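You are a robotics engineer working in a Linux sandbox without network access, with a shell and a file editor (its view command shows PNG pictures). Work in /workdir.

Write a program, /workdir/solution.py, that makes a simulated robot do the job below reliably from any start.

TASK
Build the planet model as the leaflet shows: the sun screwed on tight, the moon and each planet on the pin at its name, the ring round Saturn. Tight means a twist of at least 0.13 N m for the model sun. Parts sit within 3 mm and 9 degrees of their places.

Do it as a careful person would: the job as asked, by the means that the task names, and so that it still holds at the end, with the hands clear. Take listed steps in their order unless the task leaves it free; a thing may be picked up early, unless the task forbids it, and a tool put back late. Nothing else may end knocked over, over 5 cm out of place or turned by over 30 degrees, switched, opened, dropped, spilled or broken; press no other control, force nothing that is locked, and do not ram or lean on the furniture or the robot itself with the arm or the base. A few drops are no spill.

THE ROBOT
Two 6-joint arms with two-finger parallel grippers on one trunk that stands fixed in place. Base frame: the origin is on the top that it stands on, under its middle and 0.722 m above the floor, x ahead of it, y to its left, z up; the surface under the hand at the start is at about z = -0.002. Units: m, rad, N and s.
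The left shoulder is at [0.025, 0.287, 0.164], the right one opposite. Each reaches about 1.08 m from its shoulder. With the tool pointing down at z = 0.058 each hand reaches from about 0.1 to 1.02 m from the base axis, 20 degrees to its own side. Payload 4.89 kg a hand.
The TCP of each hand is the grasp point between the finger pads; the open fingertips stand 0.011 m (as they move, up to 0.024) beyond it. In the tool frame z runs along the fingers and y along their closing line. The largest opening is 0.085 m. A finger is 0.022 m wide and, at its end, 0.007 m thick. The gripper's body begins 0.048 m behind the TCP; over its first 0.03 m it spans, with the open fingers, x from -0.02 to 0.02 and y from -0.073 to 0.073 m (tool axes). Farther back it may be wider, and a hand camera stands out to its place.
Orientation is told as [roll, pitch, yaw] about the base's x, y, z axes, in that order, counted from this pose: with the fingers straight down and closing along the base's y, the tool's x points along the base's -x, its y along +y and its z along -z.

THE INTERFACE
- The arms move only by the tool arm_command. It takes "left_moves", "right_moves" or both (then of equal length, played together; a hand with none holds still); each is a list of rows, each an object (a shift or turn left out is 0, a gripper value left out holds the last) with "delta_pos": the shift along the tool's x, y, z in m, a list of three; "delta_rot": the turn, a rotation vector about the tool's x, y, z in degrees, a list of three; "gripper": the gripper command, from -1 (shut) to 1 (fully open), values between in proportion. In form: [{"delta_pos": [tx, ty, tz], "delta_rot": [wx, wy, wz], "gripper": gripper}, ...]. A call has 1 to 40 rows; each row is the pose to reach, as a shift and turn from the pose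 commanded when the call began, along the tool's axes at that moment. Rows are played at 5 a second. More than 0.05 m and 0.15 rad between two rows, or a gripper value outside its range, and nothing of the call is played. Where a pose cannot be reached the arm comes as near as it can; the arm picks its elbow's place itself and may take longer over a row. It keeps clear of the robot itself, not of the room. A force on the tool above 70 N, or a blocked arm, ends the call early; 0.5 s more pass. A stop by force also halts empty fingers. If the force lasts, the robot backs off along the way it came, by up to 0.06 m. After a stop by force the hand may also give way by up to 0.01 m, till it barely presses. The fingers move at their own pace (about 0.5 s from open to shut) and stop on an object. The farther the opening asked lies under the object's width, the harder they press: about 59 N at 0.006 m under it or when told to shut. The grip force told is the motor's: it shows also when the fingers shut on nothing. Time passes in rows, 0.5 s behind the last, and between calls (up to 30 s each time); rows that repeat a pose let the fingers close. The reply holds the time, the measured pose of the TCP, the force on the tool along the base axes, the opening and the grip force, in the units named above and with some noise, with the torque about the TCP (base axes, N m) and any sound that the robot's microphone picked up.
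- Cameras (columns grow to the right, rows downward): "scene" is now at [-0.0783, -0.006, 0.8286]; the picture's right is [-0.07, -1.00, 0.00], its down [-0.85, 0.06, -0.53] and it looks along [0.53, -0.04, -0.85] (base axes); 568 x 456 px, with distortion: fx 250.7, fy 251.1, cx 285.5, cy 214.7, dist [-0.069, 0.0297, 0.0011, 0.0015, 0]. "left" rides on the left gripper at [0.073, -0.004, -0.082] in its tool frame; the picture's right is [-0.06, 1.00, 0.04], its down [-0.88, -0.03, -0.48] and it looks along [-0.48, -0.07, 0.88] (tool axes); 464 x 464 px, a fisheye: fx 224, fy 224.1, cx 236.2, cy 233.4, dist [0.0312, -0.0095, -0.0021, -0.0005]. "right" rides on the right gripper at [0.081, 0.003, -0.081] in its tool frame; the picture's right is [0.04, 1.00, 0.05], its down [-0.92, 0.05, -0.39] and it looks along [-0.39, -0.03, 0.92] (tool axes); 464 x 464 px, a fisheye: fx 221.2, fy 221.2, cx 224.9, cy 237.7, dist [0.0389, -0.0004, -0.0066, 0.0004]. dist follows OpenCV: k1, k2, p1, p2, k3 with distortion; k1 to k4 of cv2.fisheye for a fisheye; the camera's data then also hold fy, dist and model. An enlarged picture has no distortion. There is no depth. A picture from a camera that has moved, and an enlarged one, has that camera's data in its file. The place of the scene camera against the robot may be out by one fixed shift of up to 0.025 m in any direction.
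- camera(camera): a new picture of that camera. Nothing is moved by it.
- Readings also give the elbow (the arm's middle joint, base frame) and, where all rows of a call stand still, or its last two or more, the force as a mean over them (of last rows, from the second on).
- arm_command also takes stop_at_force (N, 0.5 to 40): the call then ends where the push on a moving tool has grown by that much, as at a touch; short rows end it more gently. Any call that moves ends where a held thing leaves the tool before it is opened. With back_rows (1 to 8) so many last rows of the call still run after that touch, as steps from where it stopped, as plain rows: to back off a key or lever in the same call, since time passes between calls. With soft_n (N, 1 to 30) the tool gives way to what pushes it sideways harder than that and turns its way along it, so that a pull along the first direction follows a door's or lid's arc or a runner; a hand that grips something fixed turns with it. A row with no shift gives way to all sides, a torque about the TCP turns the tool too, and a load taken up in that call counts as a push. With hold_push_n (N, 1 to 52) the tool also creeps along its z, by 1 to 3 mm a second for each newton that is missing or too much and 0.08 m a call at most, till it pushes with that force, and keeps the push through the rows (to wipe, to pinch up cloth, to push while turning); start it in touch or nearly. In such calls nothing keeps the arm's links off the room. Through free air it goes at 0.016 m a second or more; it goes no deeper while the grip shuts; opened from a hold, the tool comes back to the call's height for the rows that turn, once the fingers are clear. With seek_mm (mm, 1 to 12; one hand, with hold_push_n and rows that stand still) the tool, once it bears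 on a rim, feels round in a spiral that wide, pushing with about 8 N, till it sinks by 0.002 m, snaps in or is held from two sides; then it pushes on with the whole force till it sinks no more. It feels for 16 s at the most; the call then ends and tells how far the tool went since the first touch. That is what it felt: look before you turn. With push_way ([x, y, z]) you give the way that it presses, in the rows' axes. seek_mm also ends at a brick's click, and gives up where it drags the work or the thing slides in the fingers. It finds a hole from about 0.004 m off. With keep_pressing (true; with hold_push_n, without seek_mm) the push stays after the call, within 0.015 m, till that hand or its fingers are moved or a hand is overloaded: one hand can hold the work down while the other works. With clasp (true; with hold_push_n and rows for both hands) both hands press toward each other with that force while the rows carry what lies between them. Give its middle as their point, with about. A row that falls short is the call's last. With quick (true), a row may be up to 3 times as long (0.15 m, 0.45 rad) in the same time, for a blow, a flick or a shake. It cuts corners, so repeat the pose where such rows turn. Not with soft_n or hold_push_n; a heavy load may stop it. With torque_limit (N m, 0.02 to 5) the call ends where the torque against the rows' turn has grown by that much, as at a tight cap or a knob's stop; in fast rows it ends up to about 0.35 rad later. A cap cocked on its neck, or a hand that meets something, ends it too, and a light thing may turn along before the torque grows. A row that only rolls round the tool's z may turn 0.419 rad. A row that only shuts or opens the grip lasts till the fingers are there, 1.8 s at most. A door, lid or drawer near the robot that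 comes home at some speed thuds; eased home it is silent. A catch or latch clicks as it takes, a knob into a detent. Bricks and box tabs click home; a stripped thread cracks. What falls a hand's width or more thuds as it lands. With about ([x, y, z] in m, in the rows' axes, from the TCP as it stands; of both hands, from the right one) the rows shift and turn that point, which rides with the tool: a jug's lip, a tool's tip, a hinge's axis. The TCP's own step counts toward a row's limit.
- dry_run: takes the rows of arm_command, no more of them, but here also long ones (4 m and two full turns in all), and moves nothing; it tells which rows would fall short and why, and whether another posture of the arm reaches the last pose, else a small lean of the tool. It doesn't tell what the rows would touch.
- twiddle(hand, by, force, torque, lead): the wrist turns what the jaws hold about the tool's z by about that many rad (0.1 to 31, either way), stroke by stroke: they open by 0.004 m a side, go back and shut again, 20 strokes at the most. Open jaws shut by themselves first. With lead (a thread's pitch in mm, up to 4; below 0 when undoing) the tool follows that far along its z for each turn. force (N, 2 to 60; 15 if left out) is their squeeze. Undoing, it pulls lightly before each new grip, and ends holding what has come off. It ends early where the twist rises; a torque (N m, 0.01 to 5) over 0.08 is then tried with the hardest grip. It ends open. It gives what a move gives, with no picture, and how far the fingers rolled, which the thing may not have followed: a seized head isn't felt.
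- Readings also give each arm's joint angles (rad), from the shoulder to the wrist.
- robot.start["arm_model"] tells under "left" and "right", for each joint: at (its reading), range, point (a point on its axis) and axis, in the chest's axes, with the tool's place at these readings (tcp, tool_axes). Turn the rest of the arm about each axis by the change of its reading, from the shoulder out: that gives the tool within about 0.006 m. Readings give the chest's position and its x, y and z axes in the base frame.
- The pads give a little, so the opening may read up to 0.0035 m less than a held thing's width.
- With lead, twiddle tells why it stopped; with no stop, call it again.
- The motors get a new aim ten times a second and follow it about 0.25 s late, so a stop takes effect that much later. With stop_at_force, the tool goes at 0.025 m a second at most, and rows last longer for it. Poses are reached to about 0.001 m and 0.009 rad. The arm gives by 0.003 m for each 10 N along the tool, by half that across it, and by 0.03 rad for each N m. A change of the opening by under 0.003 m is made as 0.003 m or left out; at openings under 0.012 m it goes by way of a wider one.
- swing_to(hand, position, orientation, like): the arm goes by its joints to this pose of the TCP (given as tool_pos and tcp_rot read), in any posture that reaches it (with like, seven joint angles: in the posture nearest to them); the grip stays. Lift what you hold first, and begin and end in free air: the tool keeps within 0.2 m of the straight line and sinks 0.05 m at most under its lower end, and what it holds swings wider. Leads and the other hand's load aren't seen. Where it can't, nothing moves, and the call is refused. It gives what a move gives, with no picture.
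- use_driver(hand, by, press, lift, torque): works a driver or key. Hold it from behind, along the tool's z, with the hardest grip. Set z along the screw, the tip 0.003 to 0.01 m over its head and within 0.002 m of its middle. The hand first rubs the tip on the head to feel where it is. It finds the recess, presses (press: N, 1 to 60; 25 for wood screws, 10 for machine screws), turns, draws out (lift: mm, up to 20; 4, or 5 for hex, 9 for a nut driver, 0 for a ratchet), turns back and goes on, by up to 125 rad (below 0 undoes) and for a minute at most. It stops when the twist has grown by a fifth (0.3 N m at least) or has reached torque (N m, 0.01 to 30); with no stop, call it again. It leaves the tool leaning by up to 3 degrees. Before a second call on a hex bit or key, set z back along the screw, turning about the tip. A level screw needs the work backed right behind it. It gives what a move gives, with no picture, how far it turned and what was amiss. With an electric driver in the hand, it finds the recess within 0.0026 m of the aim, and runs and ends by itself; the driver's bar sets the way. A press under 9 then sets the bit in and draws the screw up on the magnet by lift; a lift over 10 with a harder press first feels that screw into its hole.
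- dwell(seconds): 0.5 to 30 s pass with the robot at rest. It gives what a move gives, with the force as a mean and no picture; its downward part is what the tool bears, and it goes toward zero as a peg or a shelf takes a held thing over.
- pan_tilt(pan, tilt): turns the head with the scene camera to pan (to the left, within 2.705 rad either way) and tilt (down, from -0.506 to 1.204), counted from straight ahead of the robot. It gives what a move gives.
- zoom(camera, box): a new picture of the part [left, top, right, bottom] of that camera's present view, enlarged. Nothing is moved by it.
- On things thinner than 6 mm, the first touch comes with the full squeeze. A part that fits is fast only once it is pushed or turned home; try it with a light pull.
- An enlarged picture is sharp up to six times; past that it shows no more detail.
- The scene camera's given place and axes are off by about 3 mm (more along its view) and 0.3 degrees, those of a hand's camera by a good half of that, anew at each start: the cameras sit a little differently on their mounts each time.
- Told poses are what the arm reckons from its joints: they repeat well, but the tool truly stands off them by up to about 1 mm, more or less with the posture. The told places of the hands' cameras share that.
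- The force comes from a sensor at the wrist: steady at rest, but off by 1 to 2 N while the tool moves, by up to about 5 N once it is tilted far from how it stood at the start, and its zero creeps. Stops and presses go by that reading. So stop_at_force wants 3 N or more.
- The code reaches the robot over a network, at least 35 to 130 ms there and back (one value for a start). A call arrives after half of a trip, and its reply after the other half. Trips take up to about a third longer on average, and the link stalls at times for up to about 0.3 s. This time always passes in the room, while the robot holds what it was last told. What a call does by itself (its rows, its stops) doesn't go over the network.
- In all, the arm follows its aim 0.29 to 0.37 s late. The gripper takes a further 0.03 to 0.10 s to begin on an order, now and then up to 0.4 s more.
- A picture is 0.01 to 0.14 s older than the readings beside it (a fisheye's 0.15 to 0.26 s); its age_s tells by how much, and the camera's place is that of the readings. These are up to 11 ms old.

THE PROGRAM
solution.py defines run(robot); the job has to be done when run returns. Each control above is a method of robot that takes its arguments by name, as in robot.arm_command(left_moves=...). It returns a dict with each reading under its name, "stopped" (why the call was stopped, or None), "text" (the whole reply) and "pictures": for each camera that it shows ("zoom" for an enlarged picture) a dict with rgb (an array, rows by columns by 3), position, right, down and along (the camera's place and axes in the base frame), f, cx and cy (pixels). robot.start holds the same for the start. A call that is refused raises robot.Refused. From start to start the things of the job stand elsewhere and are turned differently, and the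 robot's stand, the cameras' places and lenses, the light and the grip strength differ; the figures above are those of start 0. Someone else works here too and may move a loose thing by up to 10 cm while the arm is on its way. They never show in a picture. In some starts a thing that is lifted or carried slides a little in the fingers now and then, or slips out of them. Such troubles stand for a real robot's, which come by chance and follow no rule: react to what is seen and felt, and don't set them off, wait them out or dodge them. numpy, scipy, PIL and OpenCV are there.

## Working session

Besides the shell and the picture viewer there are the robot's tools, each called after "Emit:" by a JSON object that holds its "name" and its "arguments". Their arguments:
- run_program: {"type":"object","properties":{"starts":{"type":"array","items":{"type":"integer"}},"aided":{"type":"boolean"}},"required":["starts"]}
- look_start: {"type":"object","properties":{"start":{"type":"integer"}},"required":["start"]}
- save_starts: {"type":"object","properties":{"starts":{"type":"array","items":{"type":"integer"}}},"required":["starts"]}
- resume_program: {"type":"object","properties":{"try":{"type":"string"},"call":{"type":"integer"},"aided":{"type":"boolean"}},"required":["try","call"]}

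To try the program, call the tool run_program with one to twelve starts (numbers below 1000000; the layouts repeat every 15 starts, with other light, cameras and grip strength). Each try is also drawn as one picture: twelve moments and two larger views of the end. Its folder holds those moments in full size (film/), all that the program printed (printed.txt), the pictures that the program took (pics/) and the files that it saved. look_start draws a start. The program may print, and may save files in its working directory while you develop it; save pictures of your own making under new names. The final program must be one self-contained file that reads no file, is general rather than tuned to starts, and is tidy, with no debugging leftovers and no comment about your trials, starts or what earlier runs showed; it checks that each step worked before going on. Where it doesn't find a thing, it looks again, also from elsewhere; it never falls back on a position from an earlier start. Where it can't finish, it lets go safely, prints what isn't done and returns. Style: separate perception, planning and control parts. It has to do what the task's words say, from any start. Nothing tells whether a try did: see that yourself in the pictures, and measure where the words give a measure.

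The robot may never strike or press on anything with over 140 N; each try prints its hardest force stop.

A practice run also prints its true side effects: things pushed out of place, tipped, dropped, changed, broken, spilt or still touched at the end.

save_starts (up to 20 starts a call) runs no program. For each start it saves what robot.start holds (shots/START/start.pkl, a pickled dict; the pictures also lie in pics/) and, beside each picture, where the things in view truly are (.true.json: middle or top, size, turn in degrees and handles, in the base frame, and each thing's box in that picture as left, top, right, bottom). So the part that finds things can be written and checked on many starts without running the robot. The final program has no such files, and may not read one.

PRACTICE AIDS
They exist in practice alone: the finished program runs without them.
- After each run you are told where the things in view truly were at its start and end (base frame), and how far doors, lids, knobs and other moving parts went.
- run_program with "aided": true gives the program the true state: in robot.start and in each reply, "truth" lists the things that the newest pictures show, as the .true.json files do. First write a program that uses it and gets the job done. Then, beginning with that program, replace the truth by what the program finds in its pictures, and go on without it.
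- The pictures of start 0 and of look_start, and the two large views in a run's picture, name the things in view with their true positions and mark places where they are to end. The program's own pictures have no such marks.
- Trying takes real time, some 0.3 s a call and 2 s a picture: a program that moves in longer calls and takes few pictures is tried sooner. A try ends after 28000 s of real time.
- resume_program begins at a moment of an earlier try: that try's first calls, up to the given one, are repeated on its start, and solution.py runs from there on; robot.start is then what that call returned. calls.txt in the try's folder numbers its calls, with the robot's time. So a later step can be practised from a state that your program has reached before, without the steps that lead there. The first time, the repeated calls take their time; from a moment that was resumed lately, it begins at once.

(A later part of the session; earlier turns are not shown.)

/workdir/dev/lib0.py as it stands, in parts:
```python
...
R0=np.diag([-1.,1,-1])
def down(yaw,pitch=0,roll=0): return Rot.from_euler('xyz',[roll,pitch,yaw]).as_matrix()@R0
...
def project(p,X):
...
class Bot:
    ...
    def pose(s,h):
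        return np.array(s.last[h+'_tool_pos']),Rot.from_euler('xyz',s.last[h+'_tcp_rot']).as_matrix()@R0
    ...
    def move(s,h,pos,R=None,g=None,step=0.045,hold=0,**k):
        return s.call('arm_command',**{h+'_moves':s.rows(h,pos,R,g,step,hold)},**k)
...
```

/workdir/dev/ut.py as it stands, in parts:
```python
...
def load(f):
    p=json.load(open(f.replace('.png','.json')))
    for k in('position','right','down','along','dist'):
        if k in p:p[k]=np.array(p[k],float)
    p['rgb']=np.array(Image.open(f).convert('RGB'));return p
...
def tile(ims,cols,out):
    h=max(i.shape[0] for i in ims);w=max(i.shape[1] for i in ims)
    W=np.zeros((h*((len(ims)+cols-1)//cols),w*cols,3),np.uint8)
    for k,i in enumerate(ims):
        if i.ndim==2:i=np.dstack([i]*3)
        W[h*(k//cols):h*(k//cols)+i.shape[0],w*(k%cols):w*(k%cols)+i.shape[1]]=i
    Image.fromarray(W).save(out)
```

View /workdir/pics/a.png

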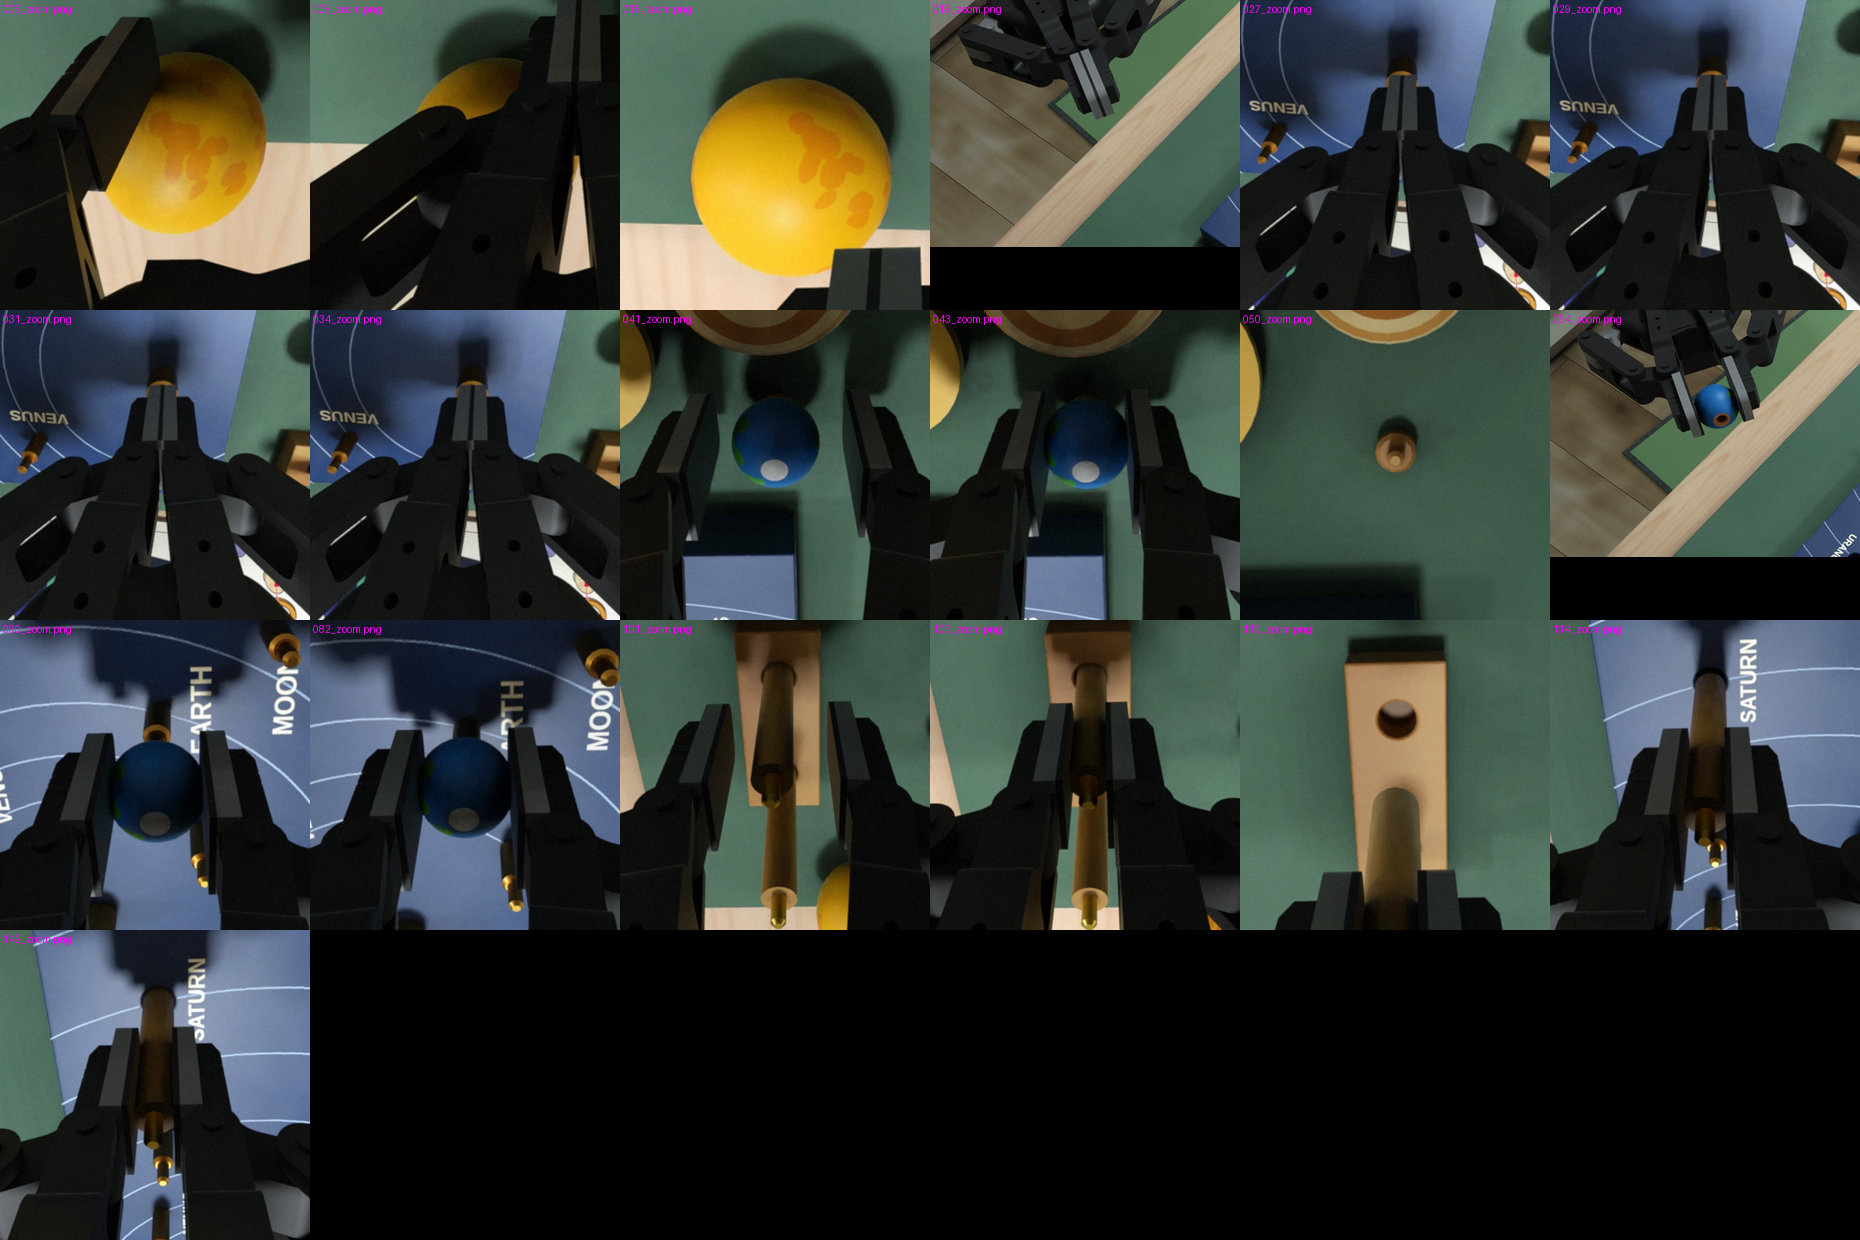

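```bash
cd /workdir; cat > dev/e5.py <<'E'
def run(robot):
    b=Bot(robot);h='left';Z=np.array([0,0,1.])
    b.move('right',[0.2,-0.18,0.48],down(0))
    az=-0.93;e=np.array([np.cos(az),np.sin(az),0]);B=np.array([0.06,0.42,0])
    def D(p,a):
        W=p-0.242*a;m=np.array([1,-1,1.]);W=(W-[0.06,0.42,0.164])*m;a=a*m;q=np.arctan2(W[1],W[0])-np.arcsin(0.134/np.hypot(*W[:2]));l=np.array([-np.sin(q),np.cos(q),0]);d=np.cross(a,l);d/=np.linalg.norm(d)
        return round(np.linalg.norm(W-0.1*d-0.134*l),4)
    for tilt in(0,20,40):
        R=Rot.from_rotvec(np.radians(tilt)*np.cross(e,Z)).as_matrix()@down(az+2.8)
        b.move(h,B+0.8*e+0.14*Z,R)
        t,Rc=b.pose(h)
        for r in np.arange(0.86,1.1,0.01):
            p=B+r*e+0.04*Z
            if not 0.78<D(p,R[:,2])<0.825: continue
            x=robot.dry_run(left_moves=[{'delta_pos':(Rc.T@(p-t)).tolist()}])
            print(tilt,round(r,3),D(p,R[:,2]),x['text'][:250].replace('\n','|'))
        for r in np.arange(0.84,1.1,0.01):
            p=B+r*e+0.14*Z
            if not 0.78<D(p,R[:,2])<0.825: continue
            t0=b.last['time'];b.move(h,p,R);t,Rc=b.pose(h);print('real',D(p,R[:,2]),D(t,Rc[:,2]),((t-p)*1000).round(1),b.last['left_joint angles'][3],b.last['stopped'],round(b.last['time']-t0,1),[l for l in b.last['text'].split('\n') if not l.startswith(('left_','right','time','chest','head','left joints'))])
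    print(list(x))
E
cat dev/lib0.py dev/e5.py > solution.py
```

```text
(no output)
```

Emit:
{"name": "run_program", "arguments": {"starts": [4], "aided": true}}

```text
start 4: the program ran to its end; ended at 29 s after 31 calls; force stops 0; side effects: none; picture: runs/009_start4/film.png
truly, at the start (base frame, m): model mercury middle [0.153, 0.155, 0.019], turned 113.0 degrees; model venus middle [0.588, -0.228, 0.022], turned -21.0 degrees; model earth middle [0.278, 0.129, 0.023], turned -158.0 degrees; model moon middle [0.589, -0.146, 0.018], turned 32.0 degrees; model mars middle [0.673, -0.219, 0.021], turned 168.0 degrees; long rod middle [0.508, -0.26, 0.048], turned -61.0 degrees; model jupiter middle [0.234, 0.167, 0.032], turned 139.0 degrees; long rod middle [0.544, -0.292, 0.048], turned -132.0 degrees; model saturn middle [0.629, -0.181, 0.028], turned 139.0 degrees; planet ring middle [0.218, 0.097, 0.014], turned 126.0 degrees; short rod middle [0.138, 0.065, 0.035], turned -149.0 degrees; model uranus middle [0.187, 0.209, 0.025], turned 160.0 degrees; short rod middle [0.174, 0.034, 0.035], turned 15.0 degrees; model neptune middle [0.548, -0.193, 0.025], turned 178.0 degrees; model sun middle [0.629, -0.318, 0.029], turned -95.0 degrees; leaflet middle [0.269, -0.292, 0.128], turned 135.0 degrees
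truly, at the end (base frame, m): model mercury middle [0.153, 0.155, 0.019], turned 113.0 degrees; model venus middle [0.588, -0.228, 0.022], turned -21.0 degrees; model earth middle [0.278, 0.129, 0.023], turned -158.0 degrees; model moon middle [0.589, -0.146, 0.018], turned 32.0 degrees; model mars middle [0.673, -0.219, 0.021], turned 168.0 degrees; long rod middle [0.508, -0.26, 0.048], turned -61.0 degrees; model jupiter middle [0.234, 0.167, 0.032], turned 139.0 degrees; long rod middle [0.544, -0.292, 0.048], turned -132.0 degrees; model saturn middle [0.629, -0.181, 0.028], turned 139.0 degrees; planet ring middle [0.218, 0.097, 0.014], turned 126.0 degrees; short rod middle [0.138, 0.065, 0.035], turned -149.0 degrees; short rod middle [0.174, 0.034, 0.035], turned 15.0 degrees; model neptune middle [0.548, -0.193, 0.025], turned 178.0 degrees; model sun middle [0.629, -0.318, 0.029], turned -95.0 degrees; leaflet middle [0.269, -0.292, 0.128], turned 135.0 degrees
0 0.89 0.7887 every row is in reach
0 0.9 0.7987 every row is in reach
0 0.91 0.8087 every row is in reach
0 0.92 0.8187 every row is in reach
real 0.7806 0.7804 [-0.3  0.2 -0.1] 0.6 None 1.3 []
real 0.7903 0.7902 [ 0.6  0.4 -0.1] 0.518 None 0.9 []
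real 0.8 0.7995 [-0.9 -0.1  0.2] 0.412 None 0.9 []
real 0.8098 0.81 [ 1.1 -0.3  0.6] 0.26 None 0.9 []
real 0.8195 0.8167 [-1.7  1.5 -1.3] 0.058 None 1.0 []
20 0.97 0.786 every row is in reach
20 0.98 0.7961 every row is in reach
20 0.99 0.8062 every row is in reach
20 1.0 0.8163 every row is in reach
real 0.7813 0.7807 [-0.6  0.1  0.7] 0.599 None 2.7 []
real 0.7912 0.7906 [0.4 0.8 0.1] 0.511 None 0.9 []
real 0.8011 0.8012 [-0.4 -0.3 -0.1] 0.398 None 0.9 []
real 0.811 0.8125 [ 0.3 -0.1 -0.4] 0.209 None 0.9 []
real 0.8209 0.8169 [-1.1  1.7 -0.3] 0.03 None 0.9 []
40 1.03 0.7871 every row is in reach
40 1.04 0.7973 every row is in reach
40 1.05 0.8074 every row is in reach
40 1.06 0.8175 every row is in reach
real 0.7831 0.7833 [ 0.4  0.5 -0.3] 0.576 None 3.0 []
real 0.7932 0.793 [-0.3  0.3  0.3] 0.489 None 1.0 []
real 0.8032 0.8038 [ 0.5 -0.1  0.7] 0.358 None 0.9 []
real 0.8133 0.8127 [-0.1  0.1 -1.2] 0.202 None 0.9 []
real 0.8233 0.8163 [-4.1  4.9  0.1] 0.079 None 0.9 ['left hand out of reach, approached as far as the arm can: row 1 (row 1: joint 3 at its end (1 is at the shoulder); short by 0.006 m and 0.0 rad)']
['stopped', 'text', 'every row is in reach', 'truth', 'pictures']
```

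```bash
cd /workdir; cat runs/009_start4/printed.txt
```

```text
0 0.89 0.7887 every row is in reach
0 0.9 0.7987 every row is in reach
0 0.91 0.8087 every row is in reach
0 0.92 0.8187 every row is in reach
real 0.7806 0.7804 [-0.3  0.2 -0.1] 0.6 None 1.3 []
real 0.7903 0.7902 [ 0.6  0.4 -0.1] 0.518 None 0.9 []
real 0.8 0.7995 [-0.9 -0.1  0.2] 0.412 None 0.9 []
real 0.8098 0.81 [ 1.1 -0.3  0.6] 0.26 None 0.9 []
real 0.8195 0.8167 [-1.7  1.5 -1.3] 0.058 None 1.0 []
20 0.97 0.786 every row is in reach
20 0.98 0.7961 every row is in reach
20 0.99 0.8062 every row is in reach
20 1.0 0.8163 every row is in reach
real 0.7813 0.7807 [-0.6  0.1  0.7] 0.599 None 2.7 []
real 0.7912 0.7906 [0.4 0.8 0.1] 0.511 None 0.9 []
real 0.8011 0.8012 [-0.4 -0.3 -0.1] 0.398 None 0.9 []
real 0.811 0.8125 [ 0.3 -0.1 -0.4] 0.209 None 0.9 []
real 0.8209 0.8169 [-1.1  1.7 -0.3] 0.03 None 0.9 []
40 1.03 0.7871 every row is in reach
40 1.04 0.7973 every row is in reach
40 1.05 0.8074 every row is in reach
40 1.06 0.8175 every row is in reach
real 0.7831 0.7833 [ 0.4  0.5 -0.3] 0.576 None 3.0 []
real 0.7932 0.793 [-0.3  0.3  0.3] 0.489 None 1.0 []
real 0.8032 0.8038 [ 0.5 -0.1  0.7] 0.358 None 0.9 []
real 0.8133 0.8127 [-0.1  0.1 -1.2] 0.202 None 0.9 []
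real 0.8233 0.8163 [-4.1  4.9  0.1] 0.079 None 0.9 ['left hand out of reach, approached as far as the arm can: row 1 (row 1: joint 3 at its end (1 is at the shoulder); short by 0.006 m and 0.0 rad)']
['stopped', 'text', 'every row is in reach', 'truth', 'pictures']
```

```bash
cd /workdir; cat > src/a_head.py <<'E'
"""Builds the planet model that the leaflet shows.

The left arm does the work and looks with its own camera. The right arm is drawn back, since its
upper arm would push the leaflet if it reached out. For far parts the left hand leans outward.

Layout of this file: geometry, the kit, the hand, perception, planning, control, the job.
"""
from dataclasses import dataclass, field, replace
from itertools import product

import cv2
import numpy as np
from scipy.ndimage import gaussian_filter1d
from scipy.spatial.transform import Rotation

# ======================================================================================
# Geometry
# ======================================================================================

MM = 1e-3
UP = np.array([0.0, 0.0, 1.0])
LEVEL = np.array([1.0, 1.0, 0.0])
FINGERS_DOWN = np.diag([-1.0, 1.0, -1.0])


class Trouble(Exception):
    """A step did not go as it should."""


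def norm(vectors):
    return np.linalg.norm(vectors, axis=-1)


def unit(vectors):
    return vectors / np.maximum(norm(vectors), 1e-12)[..., None]


def wrap(angle):
    return (angle + np.pi) % (2 * np.pi) - np.pi


def heading(angle):
    """Level unit vector(s) at that angle from the x axis."""
    return np.stack([np.cos(angle), np.sin(angle), np.zeros_like(angle, float)], -1)


def bearing(vector):
    return np.arctan2(vector[1], vector[0])


def turn(rotation_vector):
    return cv2.Rodrigues(np.asarray(rotation_vector, float))[0]


def rotation_vector(matrix):
    return Rotation.from_matrix(matrix).as_rotvec()


def turn_between(start, end):
    """Rotation vector of the shortest turn from one unit vector to another."""
    across = np.cross(start, end)
    return unit(across) * np.arctan2(norm(across), start @ end)


def circle(centre, radius, count, axis=UP):
    """Points on a circle, and its tangents there."""
    first = unit(np.cross(axis, np.eye(3)[np.argmin(np.abs(axis))]))
    second = np.cross(axis, first)
    angles = np.linspace(0, 2 * np.pi, count, endpoint=False)[:, None]
    return (centre + radius * (np.cos(angles) * first + np.sin(angles) * second),
            np.cos(angles) * second - np.sin(angles) * first)


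def segment(start, end, count):
    """Points on a straight line, and its tangents there."""
    return np.linspace(start, end, count), np.tile(unit(end - start), (count, 1))


@dataclass(frozen=True)
class Pose:
    """A pose of the TCP: fingers down, turned by yaw, then tipped by the rotation vector lean."""
    pos: np.ndarray
    yaw: float
    lean: np.ndarray = field(default_factory=lambda: np.zeros(3))

    @classmethod
    def of(cls, pos, axes, yaw_near=0.0):
        lean = turn_between(-UP, axes[:, 2])
        yaw = bearing(-turn(-lean) @ axes[:, 0])
        return cls(np.asarray(pos, float), yaw_near + wrap(yaw - yaw_near), lean)

    @property
    def axes(self):
        return turn(self.lean) @ turn(self.yaw * UP) @ FINGERS_DOWN

    def moved(self, shift):
        return replace(self, pos=self.pos + shift)

    def to_room(self, points):
        return self.pos + points @ self.axes.T

    def to_tool(self, points):
        return (points - self.pos) @ self.axes

    def placing(self, tool_point, room_point):
        """The pose with these axes that puts a point of the tool at a point of the room."""
        return self.moved(room_point - self.to_room(tool_point))

    def steps_to(self, goal, stride, swing=0.13):
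        """Poses on the straight way to the goal, at most stride and swing apart."""
        turning = abs(goal.yaw - self.yaw) + norm(goal.lean - self.lean)
        count = int(max(norm(goal.pos - self.pos) / stride, turning / swing)) + 1
        return [Pose(self.pos + share * (goal.pos - self.pos),
                     self.yaw + share * (goal.yaw - self.yaw),
                     self.lean + share * (goal.lean - self.lean))
                for share in np.arange(1, count + 1) / count]


E
cat > src/c_hand.py <<'E'
# ======================================================================================
# The hand
# ======================================================================================

FULL_OPENING = 85 * MM


def fingertip_reach(opening):
    """How far the fingertips stand beyond the TCP; they swing out as the jaws close."""
    link, spread = 57.5 * MM, 37 * MM - (FULL_OPENING - opening) / 2
    return np.sqrt(link ** 2 - spread ** 2) - 33 * MM


class HandShape:
    """The gripper and its camera at one opening, as convex prisms along the tool's x."""

    def __init__(self, opening, lens):
        pad, tip = opening / 2 / MM, fingertip_reach(opening) / MM
        knuckle_y = np.interp(pad, [0, 10, 25, 42.5], [60, 64, 68, 70])
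        knuckle_z = np.interp(pad, [0, 10, 25, 42.5], [-64, -69, -77, -88])
        finger = [(pad, tip), (pad + 7.5, tip), (pad + 14, tip - 5), (pad + 14, tip - 38),
                  (pad, tip - 38)]
        inner_link = [(pad, tip - 42), (pad + 7, tip - 37), (pad + 14, tip - 42), (20, -82),
                      (6, -80)]
        outer_link = [(pad + 7, tip - 35), (pad + 16, tip - 36), (pad + 32, tip - 47),
                      (knuckle_y, knuckle_z + 3), (knuckle_y, knuckle_z - 7), (30, -90)]
        prisms = [(-width, width, np.array(outline) * (side, 1)) for side in (-1, 1)
                  for width, outline in ((11, finger), (19.5, inner_link), (14.5, outer_link))]
        x, y, z = lens / MM
        boxes = [(-20, 20, -22, 22, -90, -62),
                 (-20, 20, -43, 43, -250, -74),
                 (-31, 31, -31, 31, -250, -86),
                 (-39, 39, -22, 22, -250, -86),
                 (-55, -30, -19, 19, -122, -73),
                 (x - 17, x + 27, y - 18, y + 18, z - 36, z + 7),
                 (30, x, y - 9, y + 9, z - 45, z - 5)]
        prisms += [(x0, x1, np.array([(y0, z0), (y1, z0), (y1, z1), (y0, z1)]))
                   for x0, x1, y0, y1, z0, z1 in boxes]
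        self.prisms = [(x0 * MM, x1 * MM, cv2.convexHull(np.float32(outline))[:, 0] * MM)
                       for x0, x1, outline in prisms]
        self.corners = [np.array([(x, *corner) for x in (x0, x1) for corner in outline])
                        for x0, x1, outline in self.prisms]
        self.in_sight = self.corners[:7]

    def distance(self, points):
        """Signed distance of points, given in the tool's frame, from the hand."""
        points = np.float32(points)
        nearest = np.full(points.shape[:-1], np.inf, np.float32)
        for x0, x1, outline in self.prisms:
            sides = np.roll(outline, -1, 0) - outline
            offsets = points[..., None, 1:] - outline
            share = np.clip((offsets * sides).sum(-1) / (sides * sides).sum(-1), 0, 1)
            across = norm(offsets - share[..., None] * sides).min(-1)
            inside = (sides[:, 0] * offsets[..., 1] >= sides[:, 1] * offsets[..., 0]).all(-1)
            across = np.where(inside, -across, across)
            along = np.maximum(x0 - points[..., 0], points[..., 0] - x1)
            nearest = np.minimum(nearest, np.hypot(np.maximum(across, 0), np.maximum(along, 0))
                                 + np.minimum(np.maximum(across, along), 0))
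        return nearest


E
python3 - <<'E'
import sys;sys.path.insert(0,'/workdir/dev')
from ut import *
exec(open('/workdir/src/a_head.py').read()+open('/workdir/src/c_hand.py').read())
import pickle
d=pickle.load(open('/workdir/shots/1/start.pkl','rb'));pl=d['pictures']['left']
lens=Pose(np.array(d['left_tool_pos']),0.002).to_tool(pl['position']);print(lens)
ims=[]
for f,w,pos,rot in(('036_zoom',0.0846,[0.249, 0.0503, 0.4996],[0.003, 0.897, 0.002]),('038_zoom',.05,[0.249, 0.0503, 0.4996],[0.003, 0.897, 0.002]),('040_zoom',.02,[0.249, 0.0503, 0.4996],[0.003, 0.897, 0.002]),('043_zoom',.02,[0.2496, 0.0504, 0.5006],[-0.899, 0.0, -1.574]),('022_left',.085,[0.4839, -0.1812, 0.0851],[0.002, 0.001, -0.82]),('030_left',.0203,[0.4837, -0.1813, 0.0847],[0.0, -0.001, -0.82])):
    p=load(f'/workdir/runs/004_start1/pics/{f}.png');R=Rot.from_euler('xyz',rot).as_matrix()@R0
    if 'zoom' in f:p['position']=p['position']+[0.0125,0.0145,-0.004]
    im=(255*(p['rgb']/255)**0.5).astype(np.uint8)
    H=HandShape(w,lens)
    for c in (H.corners if 'zoom' in f else H.in_sight):
        cv2.polylines(im,[cv2.convexHull(project(p,c@R.T+pos).astype(np.int32))],True,(255,0,0))
    ims.append(im)
print(H.distance(np.array([[0,0,0],[0,0.015,0],[0,0,0.05]])))
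tile(ims,3,'/workdir/pics/a.png')
K=np.array([[pl['f'],0,pl['cx']],[0,pl['fy'],pl['cy']],[0,0,1]])
for box,f,cx,cy in(([201,240,265,304],1361,217.1,-64.4),([125,72,360,307],276.4,202.4,328.8),([277,169,356,249],929.1,-220,352)):
    q=cv2.fisheye.undistortPoints(np.array([[[x,y] for x in np.linspace(box[0],box[2],3) for y in np.linspace(box[1],box[3],3)]],float),K,pl['dist'])[0]
    print(q.min(0)*f+[cx,cy],q.max(0)*f+[cx,cy])
E
```

```text
[ 0.08009984  0.0001602  -0.0818    ]
[ 0.01015    -0.00485     0.02762087]
[ 1.20535792 -0.52882079] [462.26242314 463.87480543]
[-0.19555124  7.40162435] [463.78190876 456.21809113]
[-0.43795583 14.75329734] [463.58358469 449.11486338]
```

View /workdir/pics/a.png

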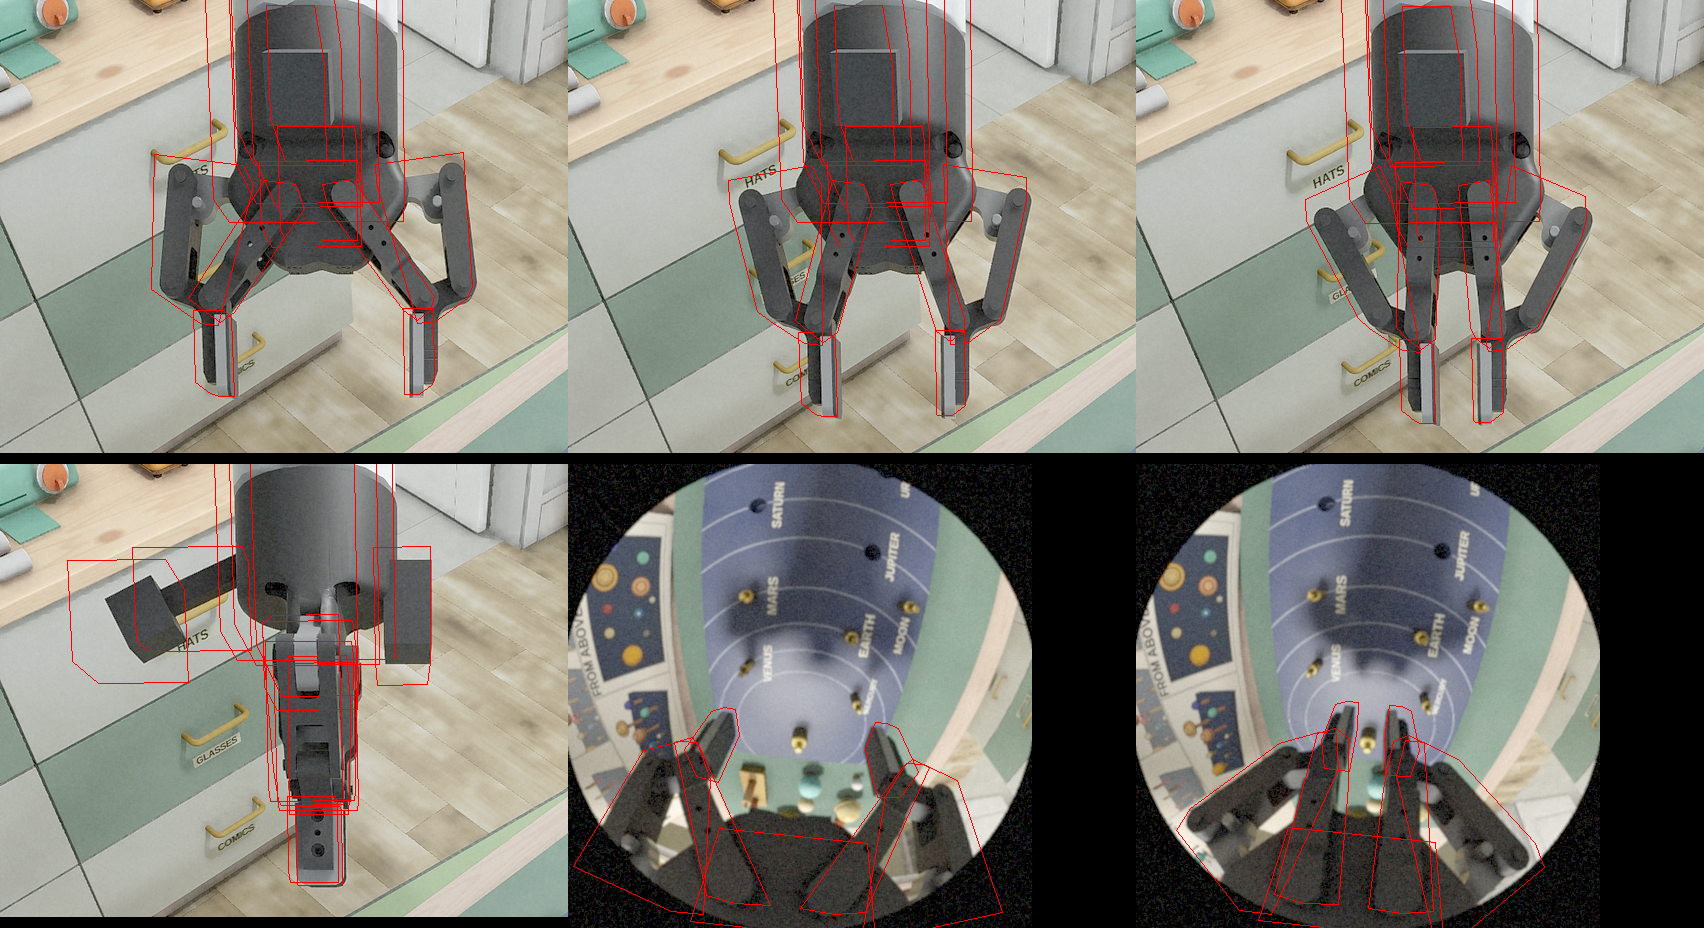

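```bash
cd /workdir && ls && ls src dev runs && cat src/a_head.py src/c_hand.py
```

```text
dev
lay
mont.py
pics
runs
shots
solution.py
src
start0
tl.py
dev:
e1.py
e2.py
e3.py
e4.py
e5.py
kit1.py
lib0.py
reach.py
ut.py

runs:
002_start1
003_start1
004_start1
005_start0
005_start10
005_start12
005_start13
006_start1
006_start11
006_start14
006_start2
006_start3
006_start4
006_start5
006_start6
006_start7
006_start8
006_start9
007_start4
008_start4
009_start4

src:
a_head.py
c_hand.py
"""Builds the planet model that the leaflet shows.

The left arm does the work and looks with its own camera. The right arm is drawn back, since its
upper arm would push the leaflet if it reached out. For far parts the left hand leans outward.

Layout of this file: geometry, the kit, the hand, perception, planning, control, the job.
"""
from dataclasses import dataclass, field, replace
from itertools import product

import cv2
import numpy as np
from scipy.ndimage import gaussian_filter1d
from scipy.spatial.transform import Rotation

# ======================================================================================
# Geometry
# ======================================================================================

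MM = 1e-3
UP = np.array([0.0, 0.0, 1.0])
LEVEL = np.array([1.0, 1.0, 0.0])
FINGERS_DOWN = np.diag([-1.0, 1.0, -1.0])


class Trouble(Exception):
    """A step did not go as it should."""


def norm(vectors):
    return np.linalg.norm(vectors, axis=-1)


def unit(vectors):
    return vectors / np.maximum(norm(vectors), 1e-12)[..., None]


def wrap(angle):
    return (angle + np.pi) % (2 * np.pi) - np.pi


def heading(angle):
    """Level unit vector(s) at that angle from the x axis."""
    return np.stack([np.cos(angle), np.sin(angle), np.zeros_like(angle, float)], -1)


def bearing(vector):
    return np.arctan2(vector[1], vector[0])


def turn(rotation_vector):
    return cv2.Rodrigues(np.asarray(rotation_vector, float))[0]


def rotation_vector(matrix):
    return Rotation.from_matrix(matrix).as_rotvec()


def turn_between(start, end):
    """Rotation vector of the shortest turn from one unit vector to another."""
    across = np.cross(start, end)
    return unit(across) * np.arctan2(norm(across), start @ end)


def circle(centre, radius, count, axis=UP):
    """Points on a circle, and its tangents there."""
    first = unit(np.cross(axis, np.eye(3)[np.argmin(np.abs(axis))]))
    second = np.cross(axis, first)
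    angles = np.linspace(0, 2 * np.pi, count, endpoint=False)[:, None]
    return (centre + radius * (np.cos(angles) * first + np.sin(angles) * second),
            np.cos(angles) * second - np.sin(angles) * first)


def segment(start, end, count):
    """Points on a straight line, and its tangents there."""
    return np.linspace(start, end, count), np.tile(unit(end - start), (count, 1))


@dataclass(frozen=True)
class Pose:
    """A pose of the TCP: fingers down, turned by yaw, then tipped by the rotation vector lean."""
    pos: np.ndarray
    yaw: float
    lean: np.ndarray = field(default_factory=lambda: np.zeros(3))

    @classmethod
    def of(cls, pos, axes, yaw_near=0.0):
        lean = turn_between(-UP, axes[:, 2])
        yaw = bearing(-turn(-lean) @ axes[:, 0])
        return cls(np.asarray(pos, float), yaw_near + wrap(yaw - yaw_near), lean)

    @property
    def axes(self):
        return turn(self.lean) @ turn(self.yaw * UP) @ FINGERS_DOWN

    def moved(self, shift):
        return replace(self, pos=self.pos + shift)

    def to_room(self, points):
        return self.pos + points @ self.axes.T

    def to_tool(self, points):
        return (points - self.pos) @ self.axes

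    def placing(self, tool_point, room_point):
        """The pose with these axes that puts a point of the tool at a point of the room."""
        return self.moved(room_point - self.to_room(tool_point))

    def steps_to(self, goal, stride, swing=0.13):
        """Poses on the straight way to the goal, at most stride and swing apart."""
        turning = abs(goal.yaw - self.yaw) + norm(goal.lean - self.lean)
        count = int(max(norm(goal.pos - self.pos) / stride, turning / swing)) + 1
        return [Pose(self.pos + share * (goal.pos - self.pos),
                     self.yaw + share * (goal.yaw - self.yaw),
                     self.lean + share * (goal.lean - self.lean))
                for share in np.arange(1, count + 1) / count]


# ======================================================================================
# The hand
# ======================================================================================

FULL_OPENING = 85 * MM


def fingertip_reach(opening):
    """How far the fingertips stand beyond the TCP; they swing out as the jaws close."""
    link, spread = 57.5 * MM, 37 * MM - (FULL_OPENING - opening) / 2
    return np.sqrt(link ** 2 - spread ** 2) - 33 * MM


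class HandShape:
    """The gripper and its camera at one opening, as convex prisms along the tool's x."""

    def __init__(self, opening, lens):
        pad, tip = opening / 2 / MM, fingertip_reach(opening) / MM
        knuckle_y = np.interp(pad, [0, 10, 25, 42.5], [60, 64, 68, 70])
        knuckle_z = np.interp(pad, [0, 10, 25, 42.5], [-64, -69, -77, -88])
        finger = [(pad, tip), (pad + 7.5, tip), (pad + 14, tip - 5), (pad + 14, tip - 38),
                  (pad, tip - 38)]
        inner_link = [(pad, tip - 42), (pad + 7, tip - 37), (pad + 14, tip - 42), (20, -82),
                      (6, -80)]
        outer_link = [(pad + 7, tip - 35), (pad + 16, tip - 36), (pad + 32, tip - 47),
                      (knuckle_y, knuckle_z + 3), (knuckle_y, knuckle_z - 7), (30, -90)]
        prisms = [(-width, width, np.array(outline) * (side, 1)) for side in (-1, 1)
                  for width, outline in ((11, finger), (19.5, inner_link), (14.5, outer_link))]
        x, y, z = lens / MM
        boxes = [(-20, 20, -22, 22, -90, -62),
                 (-20, 20, -43, 43, -250, -74),
                 (-31, 31, -31, 31, -250, -86),
                 (-39, 39, -22, 22, -250, -86),
                 (-55, -30, -19, 19, -122, -73),
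                 (x - 17, x + 27, y - 18, y + 18, z - 36, z + 7),
                 (30, x, y - 9, y + 9, z - 45, z - 5)]
        prisms += [(x0, x1, np.array([(y0, z0), (y1, z0), (y1, z1), (y0, z1)]))
                   for x0, x1, y0, y1, z0, z1 in boxes]
        self.prisms = [(x0 * MM, x1 * MM, cv2.convexHull(np.float32(outline))[:, 0] * MM)
                       for x0, x1, outline in prisms]
        self.corners = [np.array([(x, *corner) for x in (x0, x1) for corner in outline])
                        for x0, x1, outline in self.prisms]
        self.in_sight = self.corners[:7]

    def distance(self, points):
        """Signed distance of points, given in the tool's frame, from the hand."""
        points = np.float32(points)
        nearest = np.full(points.shape[:-1], np.inf, np.float32)
        for x0, x1, outline in self.prisms:
            sides = np.roll(outline, -1, 0) - outline
            offsets = points[..., None, 1:] - outline
            share = np.clip((offsets * sides).sum(-1) / (sides * sides).sum(-1), 0, 1)
            across = norm(offsets - share[..., None] * sides).min(-1)
            inside = (sides[:, 0] * offsets[..., 1] >= sides[:, 1] * offsets[..., 0]).all(-1)
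            across = np.where(inside, -across, across)
            along = np.maximum(x0 - points[..., 0], points[..., 0] - x1)
            nearest = np.minimum(nearest, np.hypot(np.maximum(across, 0), np.maximum(along, 0))
                                 + np.minimum(np.maximum(across, along), 0))
        return nearest
```

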